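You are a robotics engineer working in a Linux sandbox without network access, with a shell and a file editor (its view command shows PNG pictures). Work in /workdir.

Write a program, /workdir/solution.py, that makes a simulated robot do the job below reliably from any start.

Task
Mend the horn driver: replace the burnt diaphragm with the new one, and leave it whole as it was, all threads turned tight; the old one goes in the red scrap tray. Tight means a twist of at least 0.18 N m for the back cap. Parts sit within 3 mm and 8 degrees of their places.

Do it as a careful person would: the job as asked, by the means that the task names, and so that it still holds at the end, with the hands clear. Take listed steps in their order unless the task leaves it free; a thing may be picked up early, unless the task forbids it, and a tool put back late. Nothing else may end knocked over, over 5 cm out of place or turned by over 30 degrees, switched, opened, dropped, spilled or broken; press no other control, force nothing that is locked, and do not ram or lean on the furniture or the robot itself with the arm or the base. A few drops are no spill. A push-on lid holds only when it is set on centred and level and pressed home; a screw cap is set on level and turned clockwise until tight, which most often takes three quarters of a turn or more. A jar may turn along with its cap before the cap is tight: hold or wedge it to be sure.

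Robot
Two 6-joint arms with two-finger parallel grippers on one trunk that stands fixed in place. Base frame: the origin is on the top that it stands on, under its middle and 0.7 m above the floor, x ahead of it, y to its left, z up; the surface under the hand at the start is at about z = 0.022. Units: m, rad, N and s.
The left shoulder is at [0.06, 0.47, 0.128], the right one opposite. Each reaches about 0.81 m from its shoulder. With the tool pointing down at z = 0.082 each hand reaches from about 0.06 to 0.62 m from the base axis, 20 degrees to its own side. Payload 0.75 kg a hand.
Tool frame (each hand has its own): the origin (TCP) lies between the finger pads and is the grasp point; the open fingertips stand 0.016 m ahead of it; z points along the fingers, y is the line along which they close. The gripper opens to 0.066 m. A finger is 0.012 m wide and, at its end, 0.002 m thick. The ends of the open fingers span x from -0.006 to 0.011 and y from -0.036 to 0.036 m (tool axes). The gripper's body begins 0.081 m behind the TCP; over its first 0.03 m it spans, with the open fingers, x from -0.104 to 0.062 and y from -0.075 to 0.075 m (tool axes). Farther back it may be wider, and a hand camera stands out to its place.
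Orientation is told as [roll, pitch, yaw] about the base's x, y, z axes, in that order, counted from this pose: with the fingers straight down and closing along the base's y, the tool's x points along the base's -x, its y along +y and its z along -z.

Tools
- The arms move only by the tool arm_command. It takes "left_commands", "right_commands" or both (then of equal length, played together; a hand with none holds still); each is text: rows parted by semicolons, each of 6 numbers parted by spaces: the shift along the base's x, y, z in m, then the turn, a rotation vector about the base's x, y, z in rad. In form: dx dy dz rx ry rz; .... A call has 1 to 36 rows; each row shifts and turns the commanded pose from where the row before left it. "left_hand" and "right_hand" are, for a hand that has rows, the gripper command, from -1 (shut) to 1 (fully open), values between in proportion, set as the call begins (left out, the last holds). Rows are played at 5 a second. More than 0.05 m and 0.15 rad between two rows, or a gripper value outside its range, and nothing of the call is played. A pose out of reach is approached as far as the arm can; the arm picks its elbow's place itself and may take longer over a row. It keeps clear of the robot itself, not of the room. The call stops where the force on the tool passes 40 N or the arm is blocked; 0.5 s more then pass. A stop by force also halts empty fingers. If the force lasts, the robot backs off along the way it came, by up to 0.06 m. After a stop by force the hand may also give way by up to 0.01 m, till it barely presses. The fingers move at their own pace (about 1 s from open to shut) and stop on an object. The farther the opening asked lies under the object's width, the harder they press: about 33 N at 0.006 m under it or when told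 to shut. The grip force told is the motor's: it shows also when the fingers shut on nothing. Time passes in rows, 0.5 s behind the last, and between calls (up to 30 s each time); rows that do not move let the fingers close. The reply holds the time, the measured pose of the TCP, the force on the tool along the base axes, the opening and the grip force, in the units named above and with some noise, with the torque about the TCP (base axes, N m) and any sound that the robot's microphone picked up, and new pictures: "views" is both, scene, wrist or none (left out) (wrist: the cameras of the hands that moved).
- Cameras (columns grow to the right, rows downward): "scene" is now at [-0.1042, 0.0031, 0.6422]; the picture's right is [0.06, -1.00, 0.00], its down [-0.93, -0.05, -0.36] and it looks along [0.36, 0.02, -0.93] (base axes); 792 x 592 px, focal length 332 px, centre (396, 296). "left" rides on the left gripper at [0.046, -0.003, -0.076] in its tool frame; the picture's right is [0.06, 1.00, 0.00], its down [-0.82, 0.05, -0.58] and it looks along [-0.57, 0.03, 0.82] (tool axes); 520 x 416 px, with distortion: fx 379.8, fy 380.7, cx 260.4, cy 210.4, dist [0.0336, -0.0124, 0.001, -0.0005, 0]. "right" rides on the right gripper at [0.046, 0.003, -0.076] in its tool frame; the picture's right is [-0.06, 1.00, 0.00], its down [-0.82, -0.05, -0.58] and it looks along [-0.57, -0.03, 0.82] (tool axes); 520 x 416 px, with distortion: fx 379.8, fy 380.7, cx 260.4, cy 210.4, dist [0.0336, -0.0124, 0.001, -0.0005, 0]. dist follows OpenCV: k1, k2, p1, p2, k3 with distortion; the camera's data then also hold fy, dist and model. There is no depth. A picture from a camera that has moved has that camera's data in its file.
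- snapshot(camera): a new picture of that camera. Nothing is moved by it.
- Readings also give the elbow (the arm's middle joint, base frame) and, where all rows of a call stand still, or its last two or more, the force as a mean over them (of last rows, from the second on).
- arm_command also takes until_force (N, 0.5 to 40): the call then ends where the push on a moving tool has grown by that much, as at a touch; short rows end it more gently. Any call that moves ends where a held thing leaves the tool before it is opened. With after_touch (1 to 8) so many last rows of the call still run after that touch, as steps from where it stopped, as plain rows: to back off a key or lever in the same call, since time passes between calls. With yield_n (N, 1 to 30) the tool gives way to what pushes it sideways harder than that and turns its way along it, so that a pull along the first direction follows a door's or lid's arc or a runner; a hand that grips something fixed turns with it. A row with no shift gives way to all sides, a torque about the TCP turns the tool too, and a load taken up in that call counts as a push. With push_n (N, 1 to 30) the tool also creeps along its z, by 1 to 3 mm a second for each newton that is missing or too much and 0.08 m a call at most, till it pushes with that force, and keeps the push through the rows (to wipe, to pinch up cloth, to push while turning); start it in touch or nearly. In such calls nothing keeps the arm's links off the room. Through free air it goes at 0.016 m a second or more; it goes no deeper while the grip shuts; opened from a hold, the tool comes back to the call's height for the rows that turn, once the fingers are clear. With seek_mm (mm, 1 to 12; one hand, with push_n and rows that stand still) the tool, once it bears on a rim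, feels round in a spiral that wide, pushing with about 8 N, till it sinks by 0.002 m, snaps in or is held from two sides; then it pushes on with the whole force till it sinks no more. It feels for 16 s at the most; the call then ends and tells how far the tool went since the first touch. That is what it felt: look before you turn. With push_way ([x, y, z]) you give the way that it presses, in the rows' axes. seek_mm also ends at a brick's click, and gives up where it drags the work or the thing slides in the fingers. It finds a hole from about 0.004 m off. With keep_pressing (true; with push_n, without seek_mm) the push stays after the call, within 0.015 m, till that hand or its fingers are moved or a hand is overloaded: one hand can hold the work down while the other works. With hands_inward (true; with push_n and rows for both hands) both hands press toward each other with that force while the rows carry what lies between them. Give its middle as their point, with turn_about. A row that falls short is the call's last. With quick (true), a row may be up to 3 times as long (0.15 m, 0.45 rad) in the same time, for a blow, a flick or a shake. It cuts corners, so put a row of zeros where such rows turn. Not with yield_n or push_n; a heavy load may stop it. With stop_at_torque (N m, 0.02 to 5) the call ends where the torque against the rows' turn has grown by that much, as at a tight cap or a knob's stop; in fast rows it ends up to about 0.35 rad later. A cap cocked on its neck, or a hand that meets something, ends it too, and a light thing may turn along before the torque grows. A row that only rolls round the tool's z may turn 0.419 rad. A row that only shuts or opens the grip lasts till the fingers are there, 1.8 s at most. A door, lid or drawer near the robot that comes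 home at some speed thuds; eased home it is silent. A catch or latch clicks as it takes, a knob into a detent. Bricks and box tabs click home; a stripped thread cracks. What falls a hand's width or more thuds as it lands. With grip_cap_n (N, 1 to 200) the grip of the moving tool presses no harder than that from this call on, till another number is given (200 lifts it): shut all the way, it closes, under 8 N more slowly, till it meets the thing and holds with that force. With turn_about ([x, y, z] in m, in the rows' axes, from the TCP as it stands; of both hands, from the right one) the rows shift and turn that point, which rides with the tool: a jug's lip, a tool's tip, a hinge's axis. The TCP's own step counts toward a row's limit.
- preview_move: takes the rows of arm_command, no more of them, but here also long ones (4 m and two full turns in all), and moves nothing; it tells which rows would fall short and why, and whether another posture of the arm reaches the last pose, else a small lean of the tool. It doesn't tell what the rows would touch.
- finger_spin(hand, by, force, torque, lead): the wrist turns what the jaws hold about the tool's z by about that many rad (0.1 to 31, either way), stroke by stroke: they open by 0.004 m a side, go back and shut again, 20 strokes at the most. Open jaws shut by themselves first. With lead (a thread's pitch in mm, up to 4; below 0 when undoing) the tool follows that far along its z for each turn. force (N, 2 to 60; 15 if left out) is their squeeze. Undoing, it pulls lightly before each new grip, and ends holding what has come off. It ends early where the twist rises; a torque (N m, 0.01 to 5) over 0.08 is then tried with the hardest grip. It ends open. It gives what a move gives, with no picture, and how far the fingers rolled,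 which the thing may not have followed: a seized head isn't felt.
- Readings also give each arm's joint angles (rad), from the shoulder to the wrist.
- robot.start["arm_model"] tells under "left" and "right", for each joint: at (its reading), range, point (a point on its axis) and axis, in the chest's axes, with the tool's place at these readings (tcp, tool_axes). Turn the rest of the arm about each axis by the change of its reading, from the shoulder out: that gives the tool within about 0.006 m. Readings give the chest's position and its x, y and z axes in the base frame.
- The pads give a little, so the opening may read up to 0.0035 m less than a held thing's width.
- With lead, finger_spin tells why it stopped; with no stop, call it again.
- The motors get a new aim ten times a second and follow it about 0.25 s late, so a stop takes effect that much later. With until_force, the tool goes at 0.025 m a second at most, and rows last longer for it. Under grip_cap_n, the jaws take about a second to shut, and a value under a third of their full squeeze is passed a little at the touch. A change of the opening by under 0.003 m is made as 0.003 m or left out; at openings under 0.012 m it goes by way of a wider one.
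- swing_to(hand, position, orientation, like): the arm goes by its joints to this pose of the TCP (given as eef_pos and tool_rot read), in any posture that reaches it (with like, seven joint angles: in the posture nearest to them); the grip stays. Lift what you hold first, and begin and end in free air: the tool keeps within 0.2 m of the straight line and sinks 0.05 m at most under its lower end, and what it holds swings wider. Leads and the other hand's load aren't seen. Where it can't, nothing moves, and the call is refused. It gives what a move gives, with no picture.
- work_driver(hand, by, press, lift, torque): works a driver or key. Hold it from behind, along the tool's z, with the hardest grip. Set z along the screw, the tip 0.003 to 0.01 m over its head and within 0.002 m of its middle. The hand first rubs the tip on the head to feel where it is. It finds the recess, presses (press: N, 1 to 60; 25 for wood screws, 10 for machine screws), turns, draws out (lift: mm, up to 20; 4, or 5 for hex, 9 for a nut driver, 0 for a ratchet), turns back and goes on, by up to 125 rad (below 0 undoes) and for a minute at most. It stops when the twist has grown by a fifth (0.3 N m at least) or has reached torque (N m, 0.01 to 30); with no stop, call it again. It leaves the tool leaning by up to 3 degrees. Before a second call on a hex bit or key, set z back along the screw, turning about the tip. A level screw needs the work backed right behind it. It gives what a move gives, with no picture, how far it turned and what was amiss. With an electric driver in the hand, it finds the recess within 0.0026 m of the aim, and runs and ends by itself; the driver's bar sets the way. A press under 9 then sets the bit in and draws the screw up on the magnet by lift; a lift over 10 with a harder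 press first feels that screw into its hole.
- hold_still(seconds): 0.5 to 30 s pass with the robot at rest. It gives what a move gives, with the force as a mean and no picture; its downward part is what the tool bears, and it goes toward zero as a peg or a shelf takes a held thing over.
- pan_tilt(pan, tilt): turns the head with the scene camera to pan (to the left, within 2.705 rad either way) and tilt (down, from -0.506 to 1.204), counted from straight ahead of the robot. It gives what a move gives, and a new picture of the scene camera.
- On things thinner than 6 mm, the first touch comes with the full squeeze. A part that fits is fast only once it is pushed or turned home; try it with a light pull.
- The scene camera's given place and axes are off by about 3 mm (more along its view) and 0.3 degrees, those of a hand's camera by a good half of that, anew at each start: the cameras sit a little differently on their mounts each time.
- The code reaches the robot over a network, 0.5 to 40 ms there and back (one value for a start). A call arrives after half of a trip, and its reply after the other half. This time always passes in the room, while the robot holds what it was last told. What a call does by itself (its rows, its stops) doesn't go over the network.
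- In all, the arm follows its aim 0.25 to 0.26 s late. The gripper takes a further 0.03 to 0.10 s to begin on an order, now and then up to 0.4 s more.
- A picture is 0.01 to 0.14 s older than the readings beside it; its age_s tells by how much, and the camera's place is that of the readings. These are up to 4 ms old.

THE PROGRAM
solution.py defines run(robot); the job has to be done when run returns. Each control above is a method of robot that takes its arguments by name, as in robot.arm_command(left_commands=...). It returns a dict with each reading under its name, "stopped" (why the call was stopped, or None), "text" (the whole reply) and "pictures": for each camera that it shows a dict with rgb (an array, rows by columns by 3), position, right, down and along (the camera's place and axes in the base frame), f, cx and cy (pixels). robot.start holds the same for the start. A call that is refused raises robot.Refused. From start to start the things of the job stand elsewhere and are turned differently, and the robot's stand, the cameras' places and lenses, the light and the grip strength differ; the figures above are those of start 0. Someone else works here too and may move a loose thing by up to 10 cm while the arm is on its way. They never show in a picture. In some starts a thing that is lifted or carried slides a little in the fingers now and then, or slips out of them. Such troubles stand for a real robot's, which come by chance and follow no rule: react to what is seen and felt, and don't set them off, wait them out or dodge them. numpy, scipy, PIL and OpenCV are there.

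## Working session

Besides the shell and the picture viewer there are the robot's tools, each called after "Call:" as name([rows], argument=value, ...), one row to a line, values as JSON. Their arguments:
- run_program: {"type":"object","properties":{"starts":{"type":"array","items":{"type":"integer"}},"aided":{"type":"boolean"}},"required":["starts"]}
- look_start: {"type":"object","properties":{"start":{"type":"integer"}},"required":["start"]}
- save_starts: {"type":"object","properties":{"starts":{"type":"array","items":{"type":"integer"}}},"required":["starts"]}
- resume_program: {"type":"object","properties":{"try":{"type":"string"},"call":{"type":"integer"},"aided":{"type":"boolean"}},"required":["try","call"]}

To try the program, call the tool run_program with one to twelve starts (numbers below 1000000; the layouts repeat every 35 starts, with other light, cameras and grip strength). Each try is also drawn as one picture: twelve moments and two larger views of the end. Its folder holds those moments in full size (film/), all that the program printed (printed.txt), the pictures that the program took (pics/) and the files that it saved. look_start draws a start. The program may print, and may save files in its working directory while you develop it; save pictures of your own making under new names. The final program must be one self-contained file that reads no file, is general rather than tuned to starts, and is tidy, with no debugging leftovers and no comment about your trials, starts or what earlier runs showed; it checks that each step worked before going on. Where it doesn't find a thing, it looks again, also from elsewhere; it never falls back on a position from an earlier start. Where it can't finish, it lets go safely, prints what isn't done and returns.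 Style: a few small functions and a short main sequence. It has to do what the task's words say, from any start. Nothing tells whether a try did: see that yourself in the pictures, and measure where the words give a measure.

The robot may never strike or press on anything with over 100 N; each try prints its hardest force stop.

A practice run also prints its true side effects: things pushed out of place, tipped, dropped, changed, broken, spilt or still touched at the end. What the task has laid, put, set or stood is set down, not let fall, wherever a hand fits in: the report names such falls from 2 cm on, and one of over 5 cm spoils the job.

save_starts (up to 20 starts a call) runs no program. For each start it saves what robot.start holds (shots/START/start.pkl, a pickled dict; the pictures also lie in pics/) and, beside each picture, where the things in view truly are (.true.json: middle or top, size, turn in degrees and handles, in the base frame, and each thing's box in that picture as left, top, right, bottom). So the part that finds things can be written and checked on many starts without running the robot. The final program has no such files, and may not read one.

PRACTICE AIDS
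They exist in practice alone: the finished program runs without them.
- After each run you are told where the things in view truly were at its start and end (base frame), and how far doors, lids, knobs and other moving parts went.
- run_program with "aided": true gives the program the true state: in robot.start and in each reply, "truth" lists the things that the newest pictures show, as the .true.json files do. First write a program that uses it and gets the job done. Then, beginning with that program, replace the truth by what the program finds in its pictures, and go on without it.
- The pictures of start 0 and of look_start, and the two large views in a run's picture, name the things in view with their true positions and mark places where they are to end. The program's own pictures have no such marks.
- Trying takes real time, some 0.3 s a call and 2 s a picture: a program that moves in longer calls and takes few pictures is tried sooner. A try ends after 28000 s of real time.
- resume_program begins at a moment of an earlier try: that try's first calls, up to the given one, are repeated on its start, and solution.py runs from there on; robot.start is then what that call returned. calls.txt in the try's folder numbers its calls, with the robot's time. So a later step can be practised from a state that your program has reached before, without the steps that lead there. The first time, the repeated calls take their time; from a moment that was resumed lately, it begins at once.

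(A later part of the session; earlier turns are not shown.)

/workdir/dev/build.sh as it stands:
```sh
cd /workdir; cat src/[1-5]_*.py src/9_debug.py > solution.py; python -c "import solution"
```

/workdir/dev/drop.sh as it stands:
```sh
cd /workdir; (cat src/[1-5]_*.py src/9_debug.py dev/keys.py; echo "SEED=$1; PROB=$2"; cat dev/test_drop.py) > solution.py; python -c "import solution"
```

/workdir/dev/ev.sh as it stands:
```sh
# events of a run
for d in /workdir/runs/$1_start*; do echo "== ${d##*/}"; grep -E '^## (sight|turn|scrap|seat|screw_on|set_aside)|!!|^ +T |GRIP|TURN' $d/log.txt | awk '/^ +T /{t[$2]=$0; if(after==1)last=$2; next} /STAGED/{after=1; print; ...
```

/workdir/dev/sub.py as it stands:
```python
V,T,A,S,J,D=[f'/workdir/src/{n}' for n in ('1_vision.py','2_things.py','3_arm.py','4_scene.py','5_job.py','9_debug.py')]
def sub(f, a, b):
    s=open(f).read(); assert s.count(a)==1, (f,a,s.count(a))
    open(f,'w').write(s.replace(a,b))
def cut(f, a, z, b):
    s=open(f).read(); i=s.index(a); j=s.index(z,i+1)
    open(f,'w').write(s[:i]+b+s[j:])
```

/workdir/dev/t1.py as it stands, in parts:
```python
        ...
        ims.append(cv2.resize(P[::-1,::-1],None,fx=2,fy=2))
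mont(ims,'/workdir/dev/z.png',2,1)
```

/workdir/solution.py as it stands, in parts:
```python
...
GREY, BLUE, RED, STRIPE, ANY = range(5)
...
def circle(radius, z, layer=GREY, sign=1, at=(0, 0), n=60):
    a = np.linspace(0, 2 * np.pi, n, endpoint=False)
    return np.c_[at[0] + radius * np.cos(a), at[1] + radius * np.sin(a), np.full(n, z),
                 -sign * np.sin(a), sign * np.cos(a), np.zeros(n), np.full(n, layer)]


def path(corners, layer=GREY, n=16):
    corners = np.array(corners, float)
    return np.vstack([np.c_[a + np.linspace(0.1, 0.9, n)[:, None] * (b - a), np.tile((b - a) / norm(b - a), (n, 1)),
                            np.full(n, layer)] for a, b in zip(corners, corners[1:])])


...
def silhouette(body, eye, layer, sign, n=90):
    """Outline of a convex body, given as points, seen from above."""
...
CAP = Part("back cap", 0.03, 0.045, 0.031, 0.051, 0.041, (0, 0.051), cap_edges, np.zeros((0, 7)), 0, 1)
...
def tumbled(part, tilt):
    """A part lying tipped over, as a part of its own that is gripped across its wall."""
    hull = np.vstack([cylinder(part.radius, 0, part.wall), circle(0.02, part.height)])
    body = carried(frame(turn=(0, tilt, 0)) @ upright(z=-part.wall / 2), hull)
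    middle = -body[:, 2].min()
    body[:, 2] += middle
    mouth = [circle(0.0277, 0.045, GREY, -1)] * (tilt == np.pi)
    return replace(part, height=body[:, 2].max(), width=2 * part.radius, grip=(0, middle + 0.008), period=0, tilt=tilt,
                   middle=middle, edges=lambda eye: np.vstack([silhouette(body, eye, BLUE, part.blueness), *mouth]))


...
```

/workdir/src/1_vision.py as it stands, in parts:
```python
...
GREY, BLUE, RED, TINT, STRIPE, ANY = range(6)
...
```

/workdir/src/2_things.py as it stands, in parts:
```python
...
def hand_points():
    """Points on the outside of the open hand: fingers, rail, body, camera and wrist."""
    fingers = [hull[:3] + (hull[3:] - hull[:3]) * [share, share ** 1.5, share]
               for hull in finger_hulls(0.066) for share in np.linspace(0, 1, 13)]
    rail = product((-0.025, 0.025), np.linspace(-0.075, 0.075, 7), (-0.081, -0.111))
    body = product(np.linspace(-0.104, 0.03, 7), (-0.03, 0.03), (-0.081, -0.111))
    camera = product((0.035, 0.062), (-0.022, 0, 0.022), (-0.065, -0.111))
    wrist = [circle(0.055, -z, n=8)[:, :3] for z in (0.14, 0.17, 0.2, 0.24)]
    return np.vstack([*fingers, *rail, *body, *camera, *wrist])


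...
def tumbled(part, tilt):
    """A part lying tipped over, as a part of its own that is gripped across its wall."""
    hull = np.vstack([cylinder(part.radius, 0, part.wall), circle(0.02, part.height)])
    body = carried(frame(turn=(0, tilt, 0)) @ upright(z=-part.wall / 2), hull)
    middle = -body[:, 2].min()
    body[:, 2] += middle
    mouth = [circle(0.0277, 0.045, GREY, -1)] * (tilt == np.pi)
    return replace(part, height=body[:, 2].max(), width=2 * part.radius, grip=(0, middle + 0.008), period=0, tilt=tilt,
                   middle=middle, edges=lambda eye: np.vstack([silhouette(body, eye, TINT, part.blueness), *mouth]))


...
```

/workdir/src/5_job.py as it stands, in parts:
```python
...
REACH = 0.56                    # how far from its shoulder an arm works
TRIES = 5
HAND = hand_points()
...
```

```bash
cd /workdir; cat > /tmp/e.py <<'E'
import sys; sys.path.insert(0,'/workdir/dev')
from sub import *
sub(T,'''    mouth = [circle(0.0277, 0.045, GREY, -1)] * (tilt == np.pi)
''','''    mouth, layer = [circle(0.0277, 0.045, GREY, -1)] * (tilt == np.pi), BLUE if part is CAP else TINT
''')
sub(T,'silhouette(body, eye, TINT, part.blueness)','silhouette(body, eye, layer, part.blueness)')
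E
python /tmp/e.py; sh dev/build.sh; cat dev/test_flip.py >> solution.py; sed -i 's/printf "G(%s %s %s) ", $3,$4,$5/printf "G(%s %s %.3f) ", $3,$4,$5/' dev/ev.sh
```

```text
(no output)
```

Call:
run_program(starts=[28,29,33], aided=true)

```text
start 28: the program ran to its end; ended at 1050 s after 710 calls; force stops 0; side effects: none; picture: runs/027_start28/film.png
truly, at the start (base frame, m): new diaphragm middle [0.118, 0.151, 0.01], turned -107.0 degrees; back cap middle [0.14, -0.05, 0.067], turned -90.0 degrees; scrap top [0.072, -0.197, 0.004], turned -90.0 degrees; subwoofer cabinet middle [0.407, -0.373, 0.109], turned -54.0 degrees; radio volume knob middle [0.341, 0.11, 0.106], turned to 0.0 degrees (shut 0.0, open 270.0); radio tuning knob middle [0.341, 0.133, 0.106], turned to 0.0 degrees (shut 0.0, open 270.0); amplifier board middle [0.356, -0.003, 0.066], turned -90.0 degrees; radio tone knob middle [0.341, 0.156, 0.106], turned to 0.0 degrees (shut 0.0, open 270.0); three-inch woofer middle [0.399, -0.056, 0.067], turned -78.0 degrees; blue amplifier lead middle [0.401, 0.009, 0.054]; red speaker wire middle [0.409, -0.246, 0.024]; black speaker wire middle [0.409, -0.242, 0.024]; terminal tag middle [0.364, -0.082, 0.051], turned -40.0 degrees; square speaker box middle [0.405, -0.047, 0.026], turned -90.0 degrees; short cream wire middle [0.409, -0.099, 0.051], turned -90.0 degrees; small transformer middle [0.468, -0.007, 0.063], turned -132.0 degrees
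truly, at the end (base frame, m): new diaphragm middle [0.14, -0.05, 0.059], turned -90.0 degrees; back cap middle [0.14, -0.05, 0.067], turned 166.0 degrees; burnt diaphragm middle [0.075, -0.196, 0.009], turned 54.0 degrees; scrap top [0.072, -0.197, 0.004], turned -90.0 degrees; radio mode slider middle [0.34, 0.195, 0.104], slid to 0.0 (shut 0.0, open 0.012); radio tone knob middle [0.341, 0.156, 0.106], turned to 0.0 degrees (shut 0.0, open 270.0); radio tuning knob middle [0.341, 0.133, 0.106], turned to 0.0 degrees (shut 0.0, open 270.0); radio volume knob middle [0.341, 0.11, 0.106], turned to 0.0 degrees (shut 0.0, open 270.0); red scrap tray middle [0.072, -0.197, 0.013], turned -90.0 degrees; white parts tray middle [0.095, 0.197, 0.007], turned -107.0 degrees; black rubber strip middle [0.248, -0.349, 0.002], turned -89.0 degrees; portable radio middle [0.365, 0.196, 0.057], turned -90.0 degrees; pink repair ticket middle [0.29, -0.338, 0.001], its own corners [[0.301, -0.302, 0.0], [0.253, -0.337, 0.0], [0.279, -0.374, 0.0], [0.327, -0.339, 0.0]], 100% lying open; horn driver magnet middle [0.14, -0.05, 0.036], turned -90.0 degrees; subwoofer cabinet middle [0.407, -0.373, 0.109], turned -54.0 degrees; blue cable hank middle [0.433, 0.256, 0.062], turned -90.0 degrees
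truly, parts that move: radio volume knob turns from 0 (shut) to 270 (open) degrees: 0 at the start, 0 to 0 on the way, 0 at the end; radio tuning knob turns from 0 (shut) to 270 (open) degrees: 0 at the start, 0 to 0 on the way, 0 at the end; radio tone knob turns from 0 (shut) to 270 (open) degrees: 0 at the start, 0 to 0 on the way, 0 at the end; right bench drawer slides from 0 (shut) to 280 (open) mm: 0 at the start, 0 to 0 on the way, 0 at the end; left bench drawer slides from 0 (shut) to 280 (open) mm: 0 at the start, 0 to 0 on the way, 0 at the end; radio mode slider slides from 0 (shut) to 12 (open) mm: 0 at the start, 0 to 0 on the way, 0 at the end
Done: take the back cap off
Done: take the clamp ring off
burnt diaphragm: staged: flip
Done: put the burnt diaphragm in the scrap tray
new diaphragm: staged: flip
Done: fit the new diaphragm
clamp ring: staged: flip
Done: put the clamp ring back
Done: screw the back cap on tight

start 29: the program ran to its end; ended at 860 s after 562 calls; force stops 0; side effects: none; picture: runs/027_start29/film.png
truly, at the start (base frame, m): new diaphragm middle [0.186, 0.194, 0.01], turned -79.0 degrees; back cap middle [0.14, 0.0, 0.067], turned -90.0 degrees; scrap top [0.127, -0.153, 0.004], turned -107.0 degrees; radio volume knob middle [0.341, 0.16, 0.106], turned to 0.0 degrees (shut 0.0, open 270.0); radio tuning knob middle [0.341, 0.183, 0.106], turned to 0.0 degrees (shut 0.0, open 270.0); radio tone knob middle [0.341, 0.206, 0.106], turned to 0.0 degrees (shut 0.0, open 270.0); radio mode slider middle [0.34, 0.245, 0.104], slid to 0.0 (shut 0.0, open 0.012); terminal tag middle [0.364, -0.032, 0.051], turned -40.0 degrees; short cream wire middle [0.409, -0.049, 0.051], turned -90.0 degrees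; black speaker wire middle [0.409, -0.192, 0.024]; red speaker wire middle [0.409, -0.196, 0.024]; amplifier board middle [0.356, 0.047, 0.066], turned -90.0 degrees; subwoofer cabinet middle [0.407, -0.323, 0.109], turned -54.0 degrees; three-inch woofer middle [0.399, -0.006, 0.067], turned -78.0 degrees; blue amplifier lead middle [0.401, 0.059, 0.054]; portable radio middle [0.365, 0.246, 0.057], turned -90.0 degrees
truly, at the end (base frame, m): new diaphragm middle [0.137, -0.002, 0.059], turned -86.0 degrees; clamp ring middle [0.249, -0.087, 0.024], turned 108.0 degrees; back cap middle [0.235, 0.035, 0.023], turned 33.0 degrees; burnt diaphragm middle [0.126, -0.152, 0.009], turned 0.0 degrees; scrap top [0.127, -0.153, 0.004], turned -107.0 degrees; radio tone knob middle [0.341, 0.206, 0.106], turned to 0.0 degrees (shut 0.0, open 270.0); radio tuning knob middle [0.341, 0.183, 0.106], turned to 0.0 degrees (shut 0.0, open 270.0); radio volume knob middle [0.341, 0.16, 0.106], turned to 0.0 degrees (shut 0.0, open 270.0); white parts tray middle [0.143, 0.226, 0.007], turned -79.0 degrees; black rubber strip middle [0.248, -0.299, 0.002], turned -89.0 degrees; red scrap tray middle [0.127, -0.153, 0.013], turned -107.0 degrees; pink repair ticket middle [0.29, -0.288, 0.001], its own corners [[0.301, -0.252, 0.0], [0.252, -0.287, 0.0], [0.279, -0.324, 0.0], [0.327, -0.289, 0.0]], 100% lying open; portable radio middle [0.365, 0.246, 0.057], turned -90.0 degrees; subwoofer cabinet middle [0.407, -0.323, 0.109], turned -54.0 degrees; blue cable hank middle [0.433, 0.306, 0.062], turned -90.0 degrees; amplifier board middle [0.356, 0.047, 0.066], turned -90.0 degrees
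truly, parts that move: radio volume knob turns from 0 (shut) to 270 (open) degrees: 0 at the start, 0 to 0 on the way, 0 at the end; radio tuning knob turns from 0 (shut) to 270 (open) degrees: 0 at the start, 0 to 0 on the way, 0 at the end; radio tone knob turns from 0 (shut) to 270 (open) degrees: 0 at the start, 0 to 0 on the way, 0 at the end; radio mode slider slides from 0 (shut) to 12 (open) mm: 0 at the start, 0 to 0 on the way, 0 at the end; right bench drawer slides from 0 (shut) to 280 (open) mm: 0 at the start, 0 to 0 on the way, 0 at the end; left bench drawer slides from 0 (shut) to 280 (open) mm: 0 at the start, 0 to 0 on the way, 0 at the end
Done: take the back cap off
Done: take the clamp ring off
burnt diaphragm: staged: flip
Done: put the burnt diaphragm in the scrap tray
new diaphragm: staged: flip
Done: fit the new diaphragm
clamp ring: the clamp ring is not where it should be
clamp ring: the hand is blocked
clamp ring: staged: flip
clamp ring: the clamp ring is nowhere to be seen
clamp ring: stopped in row 9 (right hand): the held thing left the tool; the commanded pose is now the measured one
Not done: put the clamp ring back
Not done: screw the back cap on tight

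start 33: the program ran to its end; ended at 1052 s after 698 calls; force stops 0; side effects: none; picture: runs/027_start33/film.png
truly, at the start (base frame, m): new diaphragm middle [0.162, 0.12, 0.01], turned -92.0 degrees; back cap middle [0.14, -0.05, 0.067], turned -90.0 degrees; scrap top [0.08, -0.242, 0.004], turned -71.0 degrees; subwoofer cabinet middle [0.407, -0.373, 0.109], turned -54.0 degrees; new four-inch woofer middle [0.31, 0.45, 0.024], turned -90.0 degrees; insulating tape middle [0.43, 0.52, 0.01], turned -90.0 degrees; red speaker wire middle [0.409, -0.246, 0.024]; black speaker wire middle [0.409, -0.242, 0.024]; sanding block middle [0.45, 0.605, 0.015], turned 0.0 degrees; pink repair ticket middle [0.29, -0.338, 0.001], its own corners [[0.301, -0.302, 0.0], [0.252, -0.337, 0.0], [0.279, -0.374, 0.0], [0.327, -0.339, 0.0]], 100% lying open; blue cable hank middle [0.433, 0.256, 0.062], turned -90.0 degrees; black flat screwdriver middle [0.483, -0.526, 0.029], turned -83.0 degrees; hand brush middle [0.615, 0.522, 0.039], turned -90.0 degrees; screw dish middle [0.29, 0.585, 0.01], turned -90.0 degrees; black rubber strip middle [0.248, -0.349, 0.002], turned -89.0 degrees; radio cord middle [0.585, 0.384, 0.013]
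truly, at the end (base frame, m): new diaphragm middle [0.139, -0.051, 0.059], turned -90.0 degrees; back cap middle [0.139, -0.05, 0.067], turned -9.0 degrees; burnt diaphragm middle [0.078, -0.245, 0.009], turned -13.0 degrees; scrap top [0.08, -0.242, 0.004], turned -71.0 degrees; radio tone knob middle [0.341, 0.156, 0.106], turned to 0.0 degrees (shut 0.0, open 270.0); radio tuning knob middle [0.341, 0.133, 0.106], turned to 0.0 degrees (shut 0.0, open 270.0); radio volume knob middle [0.341, 0.11, 0.106], turned to 0.0 degrees (shut 0.0, open 270.0); red scrap tray middle [0.08, -0.242, 0.013], turned -71.0 degrees; white parts tray middle [0.128, 0.151, 0.007], turned -92.0 degrees; black rubber strip middle [0.248, -0.349, 0.002], turned -89.0 degrees; portable radio middle [0.365, 0.196, 0.057], turned -90.0 degrees; pink repair ticket middle [0.29, -0.338, 0.001], its own corners [[0.301, -0.302, 0.0], [0.252, -0.337, 0.0], [0.279, -0.374, 0.0], [0.327, -0.339, 0.0]], 100% lying open; subwoofer cabinet middle [0.407, -0.373, 0.109], turned -54.0 degrees; blue cable hank middle [0.433, 0.256, 0.062], turned -90.0 degrees; horn driver magnet middle [0.139, -0.05, 0.036], turned -91.0 degrees; black speaker wire middle [0.409, -0.242, 0.024]
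truly, parts that move: radio tone knob turns from 0 (shut) to 270 (open) degrees: 0 at the start, 0 to 0 on the way, 0 at the end; radio tuning knob turns from 0 (shut) to 270 (open) degrees: 0 at the start, 0 to 0 on the way, 0 at the end; radio volume knob turns from 0 (shut) to 270 (open) degrees: 0 at the start, 0 to 0 on the way, 0 at the end; right bench drawer slides from 0 (shut) to 280 (open) mm: 0 at the start, 0 to 0 on the way, 0 at the end; left bench drawer slides from 0 (shut) to 280 (open) mm: 0 at the start, 0 to 0 on the way, 0 at the end
Done: take the back cap off
Done: take the clamp ring off
burnt diaphragm: staged: flip
Done: put the burnt diaphragm in the scrap tray
new diaphragm: staged: flip
Done: fit the new diaphragm
clamp ring: staged: flip
Done: put the clamp ring back
Done: screw the back cap on tight
```

```bash
cd /workdir; sh dev/ev.sh 027 330 | grep -v -E '^$|set_aside (back|clamp)'; echo; grep -B9 -m1 'hand is blocked' runs/027_start29/log.txt | grep -v ' T ' | cut -c1-170; grep -B8 -m1 'held thing left the tool; the commanded pose is now the measured one$' runs/027_start29/log.txt | cut -c1-170; grep ' T horn' runs/027_start29/log.txt runs/027_start33/log.txt | cut -c1-100 | tail
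```

```text
== 027_start28
set_aside burnt: G(-3.14 0.0 0.989) G(-2.75 0.6 1.006) G(-2.36 0.6 1.008) !! STAGED FLIP burnt diaphragm 1.7 1.008
 T burnt diaphragm [0.205, -0.217, 0.005] 100.0 180
sight[230.0-234.0 
scrap burnt: G(0.0 0.0 1.008) G(0.0 0.0 1.008) G(2.36 0.6 1.008) G(2.75 0.6 1.008) !! STAGED FLIP new diaphragm 1.9 1.0076035067523912
 T new diaphragm [0.188, 0.106, 0.005] 35.0 180
sight[230.096.0 
turn_up new: G(0.79 0.6 1.008) TURN [230.0 96.0] [ 1.57 -0.36] 1.9922920367320511
sight[230.096.0 
turn_up new: G(0.0 0.0 1.008) TURN [230.0 96.0] [ 0.9 -0.36] 1.999
sight[230.096.0 
seat new: G(2.75 0.3 1.008) G(-2.75 0.6 1.001) G(-3.14 0.6 1.002) !! STAGED FLIP clamp ring 1.7 1.008
 T clamp ring [0.284, -0.154, 0.005] 92.0 0
sight[232.0-134.0 sight[282.0-160.0 
seat clamp: G(0.0 -0.3 1.007) G(0.0 -0.3 1.008) 
screw_on back: 
seat back: G(2.39 0.0 1.008) 
== 027_start29
set_aside burnt: G(-3.14 0.0 0.992) G(2.36 0.6 1.008) !! STAGED FLIP burnt diaphragm 1.8 1.008
 T burnt diaphragm [0.212, -0.186, 0.005] 20.0 180
sight[238.0-188.0 
scrap burnt: G(0.79 0.0 1.008) G(2.75 0.6 1.008) G(-1.96 0.6 1.006) G(1.18 0.6 1.001) !! STAGED FLIP new diaphragm 1.8 1.008
 T new diaphragm [0.177, 0.104, 0.005] -23.0 0
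sight[170.0108.0 
seat new: G(-3.14 0.0 1.005) G(-2.36 0.6 0.998) G(2.36 0.6 0.997) G(-2.36 0.6 0.998) !! TROUBLE the clamp ring is not where it should be
sight[229.4-57.4 sight[256.0-144.0 G(2.75 0.6 1.004) !! TROUBLE the hand is blocked
sight[255.0-143.6 G(-2.75 0.6 0.993) G(-2.75 0.6 0.993) !! STAGED FLIP clamp ring 1.7 1.0059897517025753
 T clamp ring [0.251, -0.09, 0.024] 108.0 90
sight[236.0-58.0 sight[208.0-6.0 sight[106.0-106.0 sight[168.0-166.0 sight[260.0-88.0 sight[136.92.1 !! TROUBLE the clamp ring is nowhere to be seen
sight[236.0-58.0 
turn_up clamp: G(0.0 0.0 1.005) !! TROUBLE stopped in row 9 (right hand): the held thing left the tool
== 027_start33
set_aside burnt: G(-3.14 0.0 0.989) G(-3.14 0.6 1.008) G(-2.75 0.6 1.008) !! STAGED FLIP burnt diaphragm 1.7 1.0078762955015377
 T burnt diaphragm [0.255, -0.248, 0.005] 18.0 0
sight[230.0-238.0 
scrap burnt: G(1.18 0.3 1.004) G(1.18 0.3 1.006) G(2.75 0.6 1.008) G(-3.14 0.6 1.008) !! STAGED FLIP new diaphragm 1.9 1.008
 T new diaphragm [0.222, 0.101, 0.012] 76.0 161
sight[244.090.0 
turn_up new: G(0.0 0.6 1.001) G(0.0 0.6 1.005) TURN [244.0 90.0] [ 1.57 -0.33] 1.9922920367320511
sight[244.090.0 
turn_up new: G(0.0 0.0 1.004) TURN [244.0 90.0] [0.9 0.06] 1.995529395625263
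sight[244.090.0 
seat new: G(-3.14 0.3 1.001) G(-1.96 0.6 1.003) G(-1.96 0.6 1.006) !! STAGED FLIP clamp ring 1.8 1.008
 T clamp ring [0.195, -0.133, 0.012] 135.0 160
sight[232.0-136.0 
seat clamp: G(0.79 0.0 1.007) 
screw_on back: 
seat back: G(2.38 0.0 1.008) 

   417 see clamp ring q 1.00 [255.6 -143.8 2.0] tilt[5.7 7.3] yaw -0.441 moved [0.5 4.8 2.6]
418 630s r d[0.2 4.9 -37.8 -4.2 -0.2 27.5] -> [252.8 -141.3 35.4] [-396.9 418.6] 2.269 F 1.1 2.9 -1.2 Mz -0.01 w 0.0656 0.0 
   miss [0.0 0.5 -0.2 -0.3 -0.1 3.3] at [251.1 -139.4 37.3]
   419 see clamp ring q 1.00 [255.0 -143.6 1.9] tilt[6.0 -4.5] yaw -0.437 moved [-0.6 0.2 -0.1]
420 632s r d[-0.5 0.9 -20.1 -8.8 1.8 -12.8] -> [255.5 -136.8 30.5] [-397.3 396.4] 2.295 F 0.2 -9.6 17.2 Mz 0.91 w 0.0656 0.0 
   lag [-3.2 -3.6 -15.3]
421 633s r d[3.2 3.6 15.3 0.0 0.0 0.0] -> [254.8 -138.6 34.9] [-394.4 423.1] 2.264 F -0.9 -4.2 0.7 Mz 0.09 w 0.0656 0.1 
!! TROUBLE the hand is blocked
553 842s r d[-0.5 0.3 0.0 0.0 0.0 1.4] -> [252.3 -89.1 73.5] [-29.2 -7.1] 0.305 F 0.9 1.1 -1.2 Mz 0.01 w 0.0659 0.0 
   miss [-0.0 -0.0 0.1 2.2 -1.6 -3.1] at [250.7 -87.0 75.3]
   554 see clamp ring1.5707963267948966 q 0.93 [250.5 -86.9 -0.2] tilt[8.0 5.7] yaw 0.319 moved [-0.1 0.2 0.4]
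555 845s r d[-0.3 0.2 -44.0 2.9 0.0 2.9] -> [251.0 -89.0 30.1] [-26.7 -8.4] 0.304 F 0.6 1.2 -2.0 Mz -0.01 w 0.0659 0.0 
556 846s r d[0.9 -0.5 0.0 0.0 0.0 -2.4] -> [252.5 -88.8 30.1] [-29.1 -11.0] 0.297 F -0.4 1.5 -1.0 Mz -0.03 w 0.0659 0.0 
   miss [-0.3 -0.2 -0.6 -1.6 -1.8 7.5] at [250.9 -86.7 31.9]
557 848s r d[0.0 0.0 0.0 0.0 0.0 0.0] hand=-0.09 -> [252.1 -88.6 30.1] [-28.8 -11.9] 0.295 F 0.8 2.4 0.5 Mz 0.0 w 0.0454 33.3 
      T clamp ring [0.251, -0.089, 0.023] 108.0 90
558 850s r d[0.2 -0.1 30.0 -0.2 -1.0 -1.7] -> [253.2 -88.2 62.6] [-35.8 -16.3] 0.3 F -1.0 0.0 -0.1 Mz 0.0 w 0.0298 0.0 stopped in row 9 (right hand): the held thing left 
runs/027_start29/log.txt:      T horn driver magnet [0.14, 0.0, 0.036] -90.0 0
runs/027_start29/log.txt:      T horn driver magnet [0.139, -0.001, 0.036] -89.0 0
runs/027_start29/log.txt:      T horn driver magnet [0.139, -0.001, 0.036] -88.0 0
runs/027_start29/log.txt:      T horn driver magnet [0.137, -0.003, 0.036] -87.0 0
runs/027_start33/log.txt:      T horn driver magnet [0.14, -0.05, 0.036] -90.0 0
runs/027_start33/log.txt:      T horn driver magnet [0.14, -0.05, 0.036] -91.0 0
runs/027_start33/log.txt:      T horn driver magnet [0.139, -0.05, 0.036] -91.0 0
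```

```bash
cd /workdir; cat > /tmp/e.py <<'E'
import sys; sys.path.insert(0,'/workdir/dev')
from sub import *
sub(T,'(-0.03, 0.03), (-0.081, -0.111))','(-0.04, 0, 0.04), (-0.081, -0.111))')
sub(J,'TRIES = 5','TRIES = 8')
E
python /tmp/e.py; cp -r src dev/src_028; sh dev/drop.sh 2 "dict(bac=1,cla=1,bur=1,new=1)"
```

```text
(no output)
```

Call:
run_program(starts=[6,8,19,30,32,34], aided=true)

```text
start 6: the program ran to its end; ended at 2128 s after 1429 calls; force stops 0; side effects: none; picture: runs/028_start6/film.png
truly, at the start (base frame, m): new diaphragm middle [0.193, 0.136, 0.01], turned -82.0 degrees; back cap middle [0.14, -0.05, 0.067], turned -90.0 degrees; scrap top [0.126, -0.244, 0.004], turned -99.0 degrees; subwoofer cabinet middle [0.407, -0.373, 0.109], turned -54.0 degrees; radio volume knob middle [0.341, 0.11, 0.106], turned to 0.0 degrees (shut 0.0, open 270.0); radio tuning knob middle [0.341, 0.133, 0.106], turned to 0.0 degrees (shut 0.0, open 270.0); radio tone knob middle [0.341, 0.156, 0.106], turned to 0.0 degrees (shut 0.0, open 270.0); amplifier board middle [0.356, -0.003, 0.066], turned -90.0 degrees; radio mode slider middle [0.34, 0.195, 0.104], slid to 0.0 (shut 0.0, open 0.012); blue amplifier lead middle [0.401, 0.009, 0.054]; three-inch woofer middle [0.399, -0.056, 0.067], turned -78.0 degrees; terminal tag middle [0.364, -0.082, 0.051], turned -40.0 degrees; red speaker wire middle [0.409, -0.246, 0.024]; black speaker wire middle [0.409, -0.242, 0.024]; small transformer middle [0.468, -0.007, 0.063], turned -132.0 degrees; portable radio middle [0.365, 0.196, 0.057], turned -90.0 degrees
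truly, at the end (base frame, m): new diaphragm middle [0.243, -0.054, 0.005], turned 67.0 degrees; clamp ring middle [0.234, -0.138, 0.005], turned -83.0 degrees; back cap middle [0.232, 0.043, 0.023], turned 14.0 degrees; burnt diaphragm middle [0.131, -0.239, 0.009], turned -79.0 degrees; scrap top [0.126, -0.244, 0.004], turned -99.0 degrees; radio tone knob middle [0.341, 0.156, 0.106], turned to 0.0 degrees (shut 0.0, open 270.0); red scrap tray middle [0.126, -0.244, 0.013], turned -99.0 degrees; radio tuning knob middle [0.341, 0.133, 0.106], turned to 0.0 degrees (shut 0.0, open 270.0); white parts tray middle [0.153, 0.169, 0.007], turned -82.0 degrees; radio volume knob middle [0.341, 0.11, 0.106], turned to 0.0 degrees (shut 0.0, open 270.0); black rubber strip middle [0.248, -0.349, 0.002], turned -89.0 degrees; portable radio middle [0.365, 0.196, 0.057], turned -90.0 degrees; pink repair ticket middle [0.29, -0.338, 0.001], its own corners [[0.301, -0.302, 0.0], [0.252, -0.337, 0.0], [0.279, -0.374, 0.0], [0.327, -0.339, 0.0]], 100% lying open; subwoofer cabinet middle [0.407, -0.373, 0.109], turned -54.0 degrees; horn driver magnet middle [0.14, -0.05, 0.036], turned -90.0 degrees; blue cable hank middle [0.433, 0.256, 0.062], turned -90.0 degrees
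truly, parts that move: radio volume knob turns from 0 (shut) to 270 (open) degrees: 0 at the start, 0 to 0 on the way, 0 at the end; radio tuning knob turns from 0 (shut) to 270 (open) degrees: 0 at the start, 0 to 0 on the way, 0 at the end; radio tone knob turns from 0 (shut) to 270 (open) degrees: 0 at the start, 0 to 0 on the way, 0 at the end; radio mode slider slides from 0 (shut) to 12 (open) mm: 0 at the start, 0 to 0 on the way, 0 at the end; right bench drawer slides from 0 (shut) to 280 (open) mm: 0 at the start, 0 to 0 on the way, 0 at the end; left bench drawer slides from 0 (shut) to 280 (open) mm: 0 at the start, 0 to 0 on the way, 0 at the end
back cap: staged: the held thing left the tool
back cap: the back cap is not where it should be
Done: take the back cap off
clamp ring: staged: the held thing left the tool
Done: take the clamp ring off
burnt diaphragm: staged: the held thing left the tool
Done: put the burnt diaphragm in the scrap tray
new diaphragm: staged: the held thing left the tool
new diaphragm: the hand is blocked
new diaphragm: the hand is blocked
new diaphragm: the hand is blocked
new diaphragm: the hand is blocked
new diaphragm: the hand is blocked
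new diaphragm: the new diaphragm does not come upright
new diaphragm: the new diaphragm does not come upright
Not done: fit the new diaphragm
Not done: put the clamp ring back
Not done: screw the back cap on tight

start 8: the program ran to its end; ended at 901 s after 503 calls; force stops 0; side effects: none; picture: runs/028_start8/film.png
truly, at the start (base frame, m): new diaphragm middle [0.117, 0.171, 0.01], turned -115.0 degrees; back cap middle [0.14, 0.0, 0.067], turned -90.0 degrees; scrap top [0.138, -0.203, 0.004], turned -72.0 degrees; radio volume knob middle [0.341, 0.16, 0.106], turned to 0.0 degrees (shut 0.0, open 270.0); radio tuning knob middle [0.341, 0.183, 0.106], turned to 0.0 degrees (shut 0.0, open 270.0); radio tone knob middle [0.341, 0.206, 0.106], turned to 0.0 degrees (shut 0.0, open 270.0); radio mode slider middle [0.34, 0.245, 0.104], slid to 0.0 (shut 0.0, open 0.012); amplifier board middle [0.356, 0.047, 0.066], turned -90.0 degrees; blue amplifier lead middle [0.401, 0.059, 0.054]; portable radio middle [0.365, 0.246, 0.057], turned -90.0 degrees; three-inch woofer middle [0.399, -0.006, 0.067], turned -78.0 degrees; blue cable hank middle [0.433, 0.306, 0.062], turned -90.0 degrees; small transformer middle [0.468, 0.043, 0.063], turned -132.0 degrees; terminal tag middle [0.364, -0.032, 0.051], turned -40.0 degrees; subwoofer cabinet middle [0.407, -0.323, 0.109], turned -54.0 degrees; square speaker box middle [0.405, 0.003, 0.026], turned -90.0 degrees
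truly, at the end (base frame, m): new diaphragm middle [0.117, 0.171, 0.01], turned -115.0 degrees; clamp ring middle [0.14, 0.0, 0.069], turned -90.0 degrees; back cap middle [0.212, 0.051, 0.029], turned 158.0 degrees; burnt diaphragm middle [0.14, 0.0, 0.059], turned -90.0 degrees; scrap top [0.138, -0.203, 0.004], turned -72.0 degrees; radio tone knob middle [0.341, 0.206, 0.106], turned to 0.0 degrees (shut 0.0, open 270.0); radio tuning knob middle [0.341, 0.183, 0.106], turned to 0.0 degrees (shut 0.0, open 270.0); radio volume knob middle [0.341, 0.16, 0.106], turned to 0.0 degrees (shut 0.0, open 270.0); red scrap tray middle [0.138, -0.203, 0.013], turned -72.0 degrees; white parts tray middle [0.101, 0.22, 0.007], turned -115.0 degrees; black rubber strip middle [0.248, -0.299, 0.002], turned -89.0 degrees; pink repair ticket middle [0.29, -0.288, 0.001], its own corners [[0.301, -0.252, 0.0], [0.252, -0.287, 0.0], [0.279, -0.324, 0.0], [0.327, -0.289, 0.0]], 100% lying open; portable radio middle [0.365, 0.246, 0.057], turned -90.0 degrees; subwoofer cabinet middle [0.407, -0.323, 0.109], turned -54.0 degrees; blue cable hank middle [0.433, 0.306, 0.062], turned -90.0 degrees; amplifier board middle [0.358, 0.047, 0.066], turned -90.0 degrees
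truly, parts that move: radio volume knob turns from 0 (shut) to 270 (open) degrees: 0 at the start, 0 to 0 on the way, 0 at the end; radio tuning knob turns from 0 (shut) to 270 (open) degrees: 0 at the start, 0 to 0 on the way, 0 at the end; radio tone knob turns from 0 (shut) to 270 (open) degrees: 0 at the start, 0 to 0 on the way, 0 at the end; radio mode slider slides from 0 (shut) to 12 (open) mm: 0 at the start, 0 to 0 on the way, 0 at the end; right bench drawer slides from 0 (shut) to 280 (open) mm: 0 at the start, 0 to 0 on the way, 0 at the end
back cap: staged: the held thing left the tool
back cap: the back cap is nowhere to be seen
back cap: the back cap is nowhere to be seen
back cap: the back cap is nowhere to be seen
back cap: the back cap is nowhere to be seen
back cap: the back cap is nowhere to be seen
back cap: the back cap is nowhere to be seen
back cap: the back cap is nowhere to be seen
Not done: take the back cap off
Not done: take the clamp ring off
Not done: put the burnt diaphragm in the scrap tray
Not done: fit the new diaphragm
Not done: put the clamp ring back
Not done: screw the back cap on tight

start 19: the program ran to its end; ended at 955 s after 660 calls; force stops 1, the hardest at 49 N; side effects: none; picture: runs/028_start19/film.png
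truly, at the start (base frame, m): new diaphragm middle [0.1, 0.121, 0.01], turned -96.0 degrees; back cap middle [0.14, -0.05, 0.067], turned -90.0 degrees; scrap top [0.058, -0.25, 0.004], turned -88.0 degrees; new four-inch woofer middle [0.31, 0.45, 0.024], turned -90.0 degrees; insulating tape middle [0.43, 0.52, 0.01], turned -90.0 degrees; sanding block middle [0.45, 0.605, 0.015], turned 0.0 degrees; screw dish middle [0.29, 0.585, 0.01], turned -90.0 degrees; blue cable hank middle [0.433, 0.256, 0.062], turned -90.0 degrees; hand brush middle [0.615, 0.522, 0.039], turned -90.0 degrees; radio cord middle [0.585, 0.384, 0.013]; subwoofer cabinet middle [0.407, -0.373, 0.109], turned -54.0 degrees; portable radio middle [0.365, 0.196, 0.057], turned -90.0 degrees; radio tone knob middle [0.341, 0.156, 0.106], turned to 0.0 degrees (shut 0.0, open 270.0); radio plug middle [0.726, 0.45, 0.12], turned -90.0 degrees; pink repair ticket middle [0.29, -0.338, 0.001], its own corners [[0.301, -0.302, 0.0], [0.252, -0.337, 0.0], [0.279, -0.374, 0.0], [0.327, -0.339, 0.0]], 100% lying open; radio tuning knob middle [0.341, 0.133, 0.106], turned to 0.0 degrees (shut 0.0, open 270.0)
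truly, at the end (base frame, m): new diaphragm middle [0.139, -0.051, 0.059], turned -91.0 degrees; clamp ring middle [0.14, -0.052, 0.068], turned -91.0 degrees; back cap middle [0.14, -0.051, 0.067], turned -11.0 degrees; burnt diaphragm middle [0.06, -0.248, 0.009], turned -123.0 degrees; scrap top [0.058, -0.249, 0.004], turned -88.0 degrees; radio tone knob middle [0.341, 0.156, 0.106], turned to 0.0 degrees (shut 0.0, open 270.0); radio tuning knob middle [0.341, 0.133, 0.106], turned to 0.0 degrees (shut 0.0, open 270.0); radio volume knob middle [0.341, 0.11, 0.106], turned to 0.0 degrees (shut 0.0, open 270.0); red scrap tray middle [0.058, -0.249, 0.013], turned -88.0 degrees; black rubber strip middle [0.248, -0.349, 0.002], turned -89.0 degrees; white parts tray middle [0.069, 0.159, 0.007], turned -97.0 degrees; pink repair ticket middle [0.29, -0.338, 0.001], its own corners [[0.301, -0.302, 0.0], [0.252, -0.337, 0.0], [0.279, -0.374, 0.0], [0.327, -0.339, 0.0]], 100% lying open; portable radio middle [0.365, 0.196, 0.057], turned -90.0 degrees; subwoofer cabinet middle [0.407, -0.373, 0.109], turned -54.0 degrees; horn driver magnet middle [0.14, -0.051, 0.036], turned -91.0 degrees; blue cable hank middle [0.433, 0.256, 0.062], turned -90.0 degrees
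truly, parts that move: radio tone knob turns from 0 (shut) to 270 (open) degrees: 0 at the start, 0 to 0 on the way, 0 at the end; radio tuning knob turns from 0 (shut) to 270 (open) degrees: 0 at the start, 0 to 0 on the way, 0 at the end; radio volume knob turns from 0 (shut) to 270 (open) degrees: 0 at the start, 0 to 0 on the way, 0 at the end; left bench drawer slides from 0 (shut) to 280 (open) mm: 0 at the start, 0 to 0 on the way, 0 at the end; right bench drawer slides from 0 (shut) to 280 (open) mm: 0 at the start, 0 to 0 on the way, 0 at the end
back cap: staged: the held thing left the tool
Done: take the back cap off
clamp ring: staged: the held thing left the tool
Done: take the clamp ring off
burnt diaphragm: staged: the held thing left the tool
Done: put the burnt diaphragm in the scrap tray
new diaphragm: staged: the held thing left the tool
new diaphragm: stopped in row 1 (left hand): the force on the tool passed its limit at 49 N (the readings are from after the stop); the commanded pose is now the measured one
Done: fit the new diaphragm
clamp ring: staged: the held thing left the tool
clamp ring: stopped in row 9 (right hand): the held thing left the tool; the commanded pose is now the measured one
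Done: put the clamp ring back
back cap: staged: the held thing left the tool
Done: screw the back cap on tight

start 30: the program ran to its end; ended at 998 s after 681 calls; force stops 0; side effects: none; picture: runs/028_start30/film.png
truly, at the start (base frame, m): new diaphragm middle [0.195, 0.141, 0.01], turned -77.0 degrees; back cap middle [0.14, -0.05, 0.067], turned -90.0 degrees; scrap top [0.12, -0.222, 0.004], turned -98.0 degrees; radio volume knob middle [0.341, 0.11, 0.106], turned to 0.0 degrees (shut 0.0, open 270.0); subwoofer cabinet middle [0.407, -0.373, 0.109], turned -54.0 degrees; amplifier board middle [0.356, -0.003, 0.066], turned -90.0 degrees; radio tuning knob middle [0.341, 0.133, 0.106], turned to 0.0 degrees (shut 0.0, open 270.0); radio tone knob middle [0.341, 0.156, 0.106], turned to 0.0 degrees (shut 0.0, open 270.0); three-inch woofer middle [0.399, -0.056, 0.067], turned -78.0 degrees; blue amplifier lead middle [0.401, 0.009, 0.054]; terminal tag middle [0.364, -0.082, 0.051], turned -40.0 degrees; red speaker wire middle [0.409, -0.246, 0.024]; black speaker wire middle [0.409, -0.242, 0.024]; square speaker box middle [0.405, -0.047, 0.026], turned -90.0 degrees; small transformer middle [0.468, -0.007, 0.063], turned -132.0 degrees; pink repair ticket middle [0.29, -0.338, 0.001], its own corners [[0.301, -0.302, 0.0], [0.252, -0.337, 0.0], [0.279, -0.374, 0.0], [0.327, -0.339, 0.0]], 100% lying open
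truly, at the end (base frame, m): new diaphragm middle [0.14, -0.05, 0.059], turned -90.0 degrees; clamp ring middle [0.14, -0.05, 0.068], turned -90.0 degrees; back cap middle [0.14, -0.05, 0.067], turned 6.0 degrees; burnt diaphragm middle [0.12, -0.221, 0.009], turned 110.0 degrees; scrap top [0.12, -0.222, 0.004], turned -98.0 degrees; radio tone knob middle [0.341, 0.156, 0.106], turned to 0.0 degrees (shut 0.0, open 270.0); radio tuning knob middle [0.341, 0.133, 0.106], turned to 0.0 degrees (shut 0.0, open 270.0); red scrap tray middle [0.12, -0.222, 0.013], turned -98.0 degrees; white parts tray middle [0.152, 0.171, 0.007], turned -77.0 degrees; radio volume knob middle [0.341, 0.11, 0.106], turned to 0.0 degrees (shut 0.0, open 270.0); black rubber strip middle [0.248, -0.349, 0.002], turned -89.0 degrees; portable radio middle [0.365, 0.196, 0.057], turned -90.0 degrees; pink repair ticket middle [0.29, -0.338, 0.001], its own corners [[0.301, -0.302, 0.0], [0.252, -0.337, 0.0], [0.279, -0.374, 0.0], [0.327, -0.339, 0.0]], 100% lying open; subwoofer cabinet middle [0.407, -0.373, 0.109], turned -54.0 degrees; blue cable hank middle [0.433, 0.256, 0.062], turned -90.0 degrees; horn driver magnet middle [0.14, -0.05, 0.036], turned -90.0 degrees
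truly, parts that move: radio volume knob turns from 0 (shut) to 270 (open) degrees: 0 at the start, 0 to 0 on the way, 0 at the end; radio tuning knob turns from 0 (shut) to 270 (open) degrees: 0 at the start, 0 to 0 on the way, 0 at the end; radio tone knob turns from 0 (shut) to 270 (open) degrees: 0 at the start, 0 to 0 on the way, 0 at the end; right bench drawer slides from 0 (shut) to 280 (open) mm: 0 at the start, 0 to 0 on the way, 0 at the end; left bench drawer slides from 0 (shut) to 280 (open) mm: 0 at the start, 0 to 0 on the way, 0 at the end
back cap: staged: the held thing left the tool
Done: take the back cap off
clamp ring: staged: the held thing left the tool
Done: take the clamp ring off
burnt diaphragm: staged: the held thing left the tool
Done: put the burnt diaphragm in the scrap tray
new diaphragm: staged: the held thing left the tool
Done: fit the new diaphragm
clamp ring: staged: the held thing left the tool
Done: put the clamp ring back
back cap: staged: the held thing left the tool
Done: screw the back cap on tight

start 32: the program ran to its end; ended at 1101 s after 765 calls; force stops 0; side effects: none; picture: runs/028_start32/film.png
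truly, at the start (base frame, m): new diaphragm middle [0.167, 0.144, 0.01], turned -79.0 degrees; back cap middle [0.14, -0.05, 0.067], turned -90.0 degrees; scrap top [0.138, -0.267, 0.004], turned -116.0 degrees; radio volume knob middle [0.341, 0.11, 0.106], turned to 0.0 degrees (shut 0.0, open 270.0); radio tuning knob middle [0.341, 0.133, 0.106], turned to 0.0 degrees (shut 0.0, open 270.0); amplifier board middle [0.356, -0.003, 0.066], turned -90.0 degrees; radio tone knob middle [0.341, 0.156, 0.106], turned to 0.0 degrees (shut 0.0, open 270.0); blue amplifier lead middle [0.401, 0.009, 0.054]; three-inch woofer middle [0.399, -0.056, 0.067], turned -78.0 degrees; terminal tag middle [0.364, -0.082, 0.051], turned -40.0 degrees; radio mode slider middle [0.34, 0.195, 0.104], slid to 0.0 (shut 0.0, open 0.012); subwoofer cabinet middle [0.407, -0.373, 0.109], turned -54.0 degrees; square speaker box middle [0.405, -0.047, 0.026], turned -90.0 degrees; short cream wire middle [0.409, -0.099, 0.051], turned -90.0 degrees; small transformer middle [0.468, -0.007, 0.063], turned -132.0 degrees; horn driver magnet middle [0.14, -0.05, 0.036], turned -90.0 degrees
truly, at the end (base frame, m): new diaphragm middle [0.14, -0.05, 0.059], turned -90.0 degrees; back cap middle [0.14, -0.05, 0.067], turned 125.0 degrees; burnt diaphragm middle [0.138, -0.267, 0.009], turned 39.0 degrees; scrap top [0.138, -0.268, 0.004], turned -116.0 degrees; radio mode slider middle [0.34, 0.195, 0.104], slid to 0.0 (shut 0.0, open 0.012); radio tone knob middle [0.341, 0.156, 0.106], turned to 0.0 degrees (shut 0.0, open 270.0); radio tuning knob middle [0.341, 0.133, 0.106], turned to 0.0 degrees (shut 0.0, open 270.0); red scrap tray middle [0.138, -0.268, 0.013], turned -116.0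 degrees; radio volume knob middle [0.341, 0.11, 0.106], turned to 0.0 degrees (shut 0.0, open 270.0); white parts tray middle [0.126, 0.175, 0.007], turned -79.0 degrees; black rubber strip middle [0.248, -0.349, 0.002], turned -89.0 degrees; portable radio middle [0.365, 0.196, 0.057], turned -90.0 degrees; pink repair ticket middle [0.29, -0.338, 0.001], its own corners [[0.301, -0.302, 0.0], [0.252, -0.337, 0.0], [0.279, -0.374, 0.0], [0.327, -0.339, 0.0]], 100% lying open; subwoofer cabinet middle [0.407, -0.373, 0.109], turned -54.0 degrees; blue cable hank middle [0.433, 0.256, 0.062], turned -90.0 degrees; horn driver magnet middle [0.14, -0.05, 0.036], turned -90.0 degrees
truly, parts that move: radio volume knob turns from 0 (shut) to 270 (open) degrees: 0 at the start, 0 to 0 on the way, 0 at the end; radio tuning knob turns from 0 (shut) to 270 (open) degrees: 0 at the start, 0 to 0 on the way, 0 at the end; radio tone knob turns from 0 (shut) to 270 (open) degrees: 0 at the start, 0 to 0 on the way, 0 at the end; radio mode slider slides from 0 (shut) to 12 (open) mm: 0 at the start, 0 to 0 on the way, 0 at the end; right bench drawer slides from 0 (shut) to 280 (open) mm: 0 at the start, 0 to 0 on the way, 0 at the end; left bench drawer slides from 0 (shut) to 280 (open) mm: 0 at the start, 0 to 0 on the way, 0 at the end
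back cap: staged: the held thing left the tool
Done: take the back cap off
clamp ring: staged: the held thing left the tool
Done: take the clamp ring off
burnt diaphragm: staged: the held thing left the tool
Done: put the burnt diaphragm in the scrap tray
new diaphragm: staged: the held thing left the tool
new diaphragm: the new diaphragm is not where it should be
Done: fit the new diaphragm
clamp ring: staged: the held thing left the tool
Done: put the clamp ring back
back cap: staged: the held thing left the tool
Done: screw the back cap on tight

start 34: the program ran to its end; ended at 952 s after 668 calls; force stops 0; side effects: none; picture: runs/028_start34/film.png
truly, at the start (base frame, m): new diaphragm middle [0.156, 0.143, 0.01], turned -103.0 degrees; back cap middle [0.14, -0.05, 0.067], turned -90.0 degrees; scrap top [0.11, -0.266, 0.004], turned -102.0 degrees; subwoofer cabinet middle [0.407, -0.373, 0.109], turned -54.0 degrees; new four-inch woofer middle [0.31, 0.45, 0.024], turned -90.0 degrees; insulating tape middle [0.43, 0.52, 0.01], turned -90.0 degrees; black flat screwdriver middle [0.483, -0.526, 0.029], turned -83.0 degrees; sanding block middle [0.45, 0.605, 0.015], turned 0.0 degrees; red speaker wire middle [0.409, -0.246, 0.024]; screw dish middle [0.29, 0.585, 0.01], turned -90.0 degrees; black speaker wire middle [0.409, -0.242, 0.024]; blue cable hank middle [0.433, 0.256, 0.062], turned -90.0 degrees; pink repair ticket middle [0.29, -0.338, 0.001], its own corners [[0.301, -0.302, 0.0], [0.252, -0.337, 0.0], [0.279, -0.374, 0.0], [0.327, -0.339, 0.0]], 100% lying open; hand brush middle [0.615, 0.522, 0.039], turned -90.0 degrees; black rubber strip middle [0.248, -0.349, 0.002], turned -89.0 degrees; radio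 cord middle [0.585, 0.384, 0.013]
truly, at the end (base frame, m): new diaphragm middle [0.14, -0.05, 0.059], turned -90.0 degrees; clamp ring middle [0.14, -0.05, 0.068], turned -90.0 degrees; back cap middle [0.14, -0.05, 0.067], turned 8.0 degrees; burnt diaphragm middle [0.111, -0.263, 0.009], turned -137.0 degrees; scrap top [0.11, -0.266, 0.004], turned -102.0 degrees; radio tone knob middle [0.341, 0.156, 0.106], turned to 0.0 degrees (shut 0.0, open 270.0); red scrap tray middle [0.11, -0.266, 0.013], turned -102.0 degrees; radio tuning knob middle [0.341, 0.133, 0.106], turned to 0.0 degrees (shut 0.0, open 270.0); white parts tray middle [0.131, 0.188, 0.007], turned -103.0 degrees; radio volume knob middle [0.341, 0.11, 0.106], turned to 0.0 degrees (shut 0.0, open 270.0); black rubber strip middle [0.248, -0.349, 0.002], turned -89.0 degrees; portable radio middle [0.365, 0.196, 0.057], turned -90.0 degrees; pink repair ticket middle [0.29, -0.338, 0.001], its own corners [[0.301, -0.302, 0.0], [0.252, -0.337, 0.0], [0.279, -0.374, 0.0], [0.327, -0.339, 0.0]], 100% lying open; horn driver magnet middle [0.14, -0.05, 0.036], turned -90.0 degrees; subwoofer cabinet middle [0.407, -0.373, 0.109], turned -54.0 degrees; blue cable hank middle [0.433, 0.256, 0.062], turned -90.0 degrees
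truly, parts that move: radio tone knob turns from 0 (shut) to 270 (open) degrees: 0 at the start, 0 to 0 on the way, 0 at the end; radio tuning knob turns from 0 (shut) to 270 (open) degrees: 0 at the start, 0 to 0 on the way, 0 at the end; radio volume knob turns from 0 (shut) to 270 (open) degrees: 0 at the start, 0 to 0 on the way, 0 at the end; iron heat dial turns from 0 (shut) to 240 (open) degrees: 140 at the start, 140 to 140 on the way, 140 at the end; right bench drawer slides from 0 (shut) to 280 (open) mm: 0 at the start, 0 to 0 on the way, 0 at the end; left bench drawer slides from 0 (shut) to 280 (open) mm: 0 at the start, 0 to 0 on the way, 0 at the end
back cap: staged: the held thing left the tool
Done: take the back cap off
clamp ring: staged: the held thing left the tool
Done: take the clamp ring off
burnt diaphragm: staged: the held thing left the tool
Done: put the burnt diaphragm in the scrap tray
new diaphragm: staged: the held thing left the tool
Done: fit the new diaphragm
clamp ring: staged: the held thing left the tool
Done: put the clamp ring back
back cap: staged: the held thing left the tool
Done: screw the back cap on tight
```

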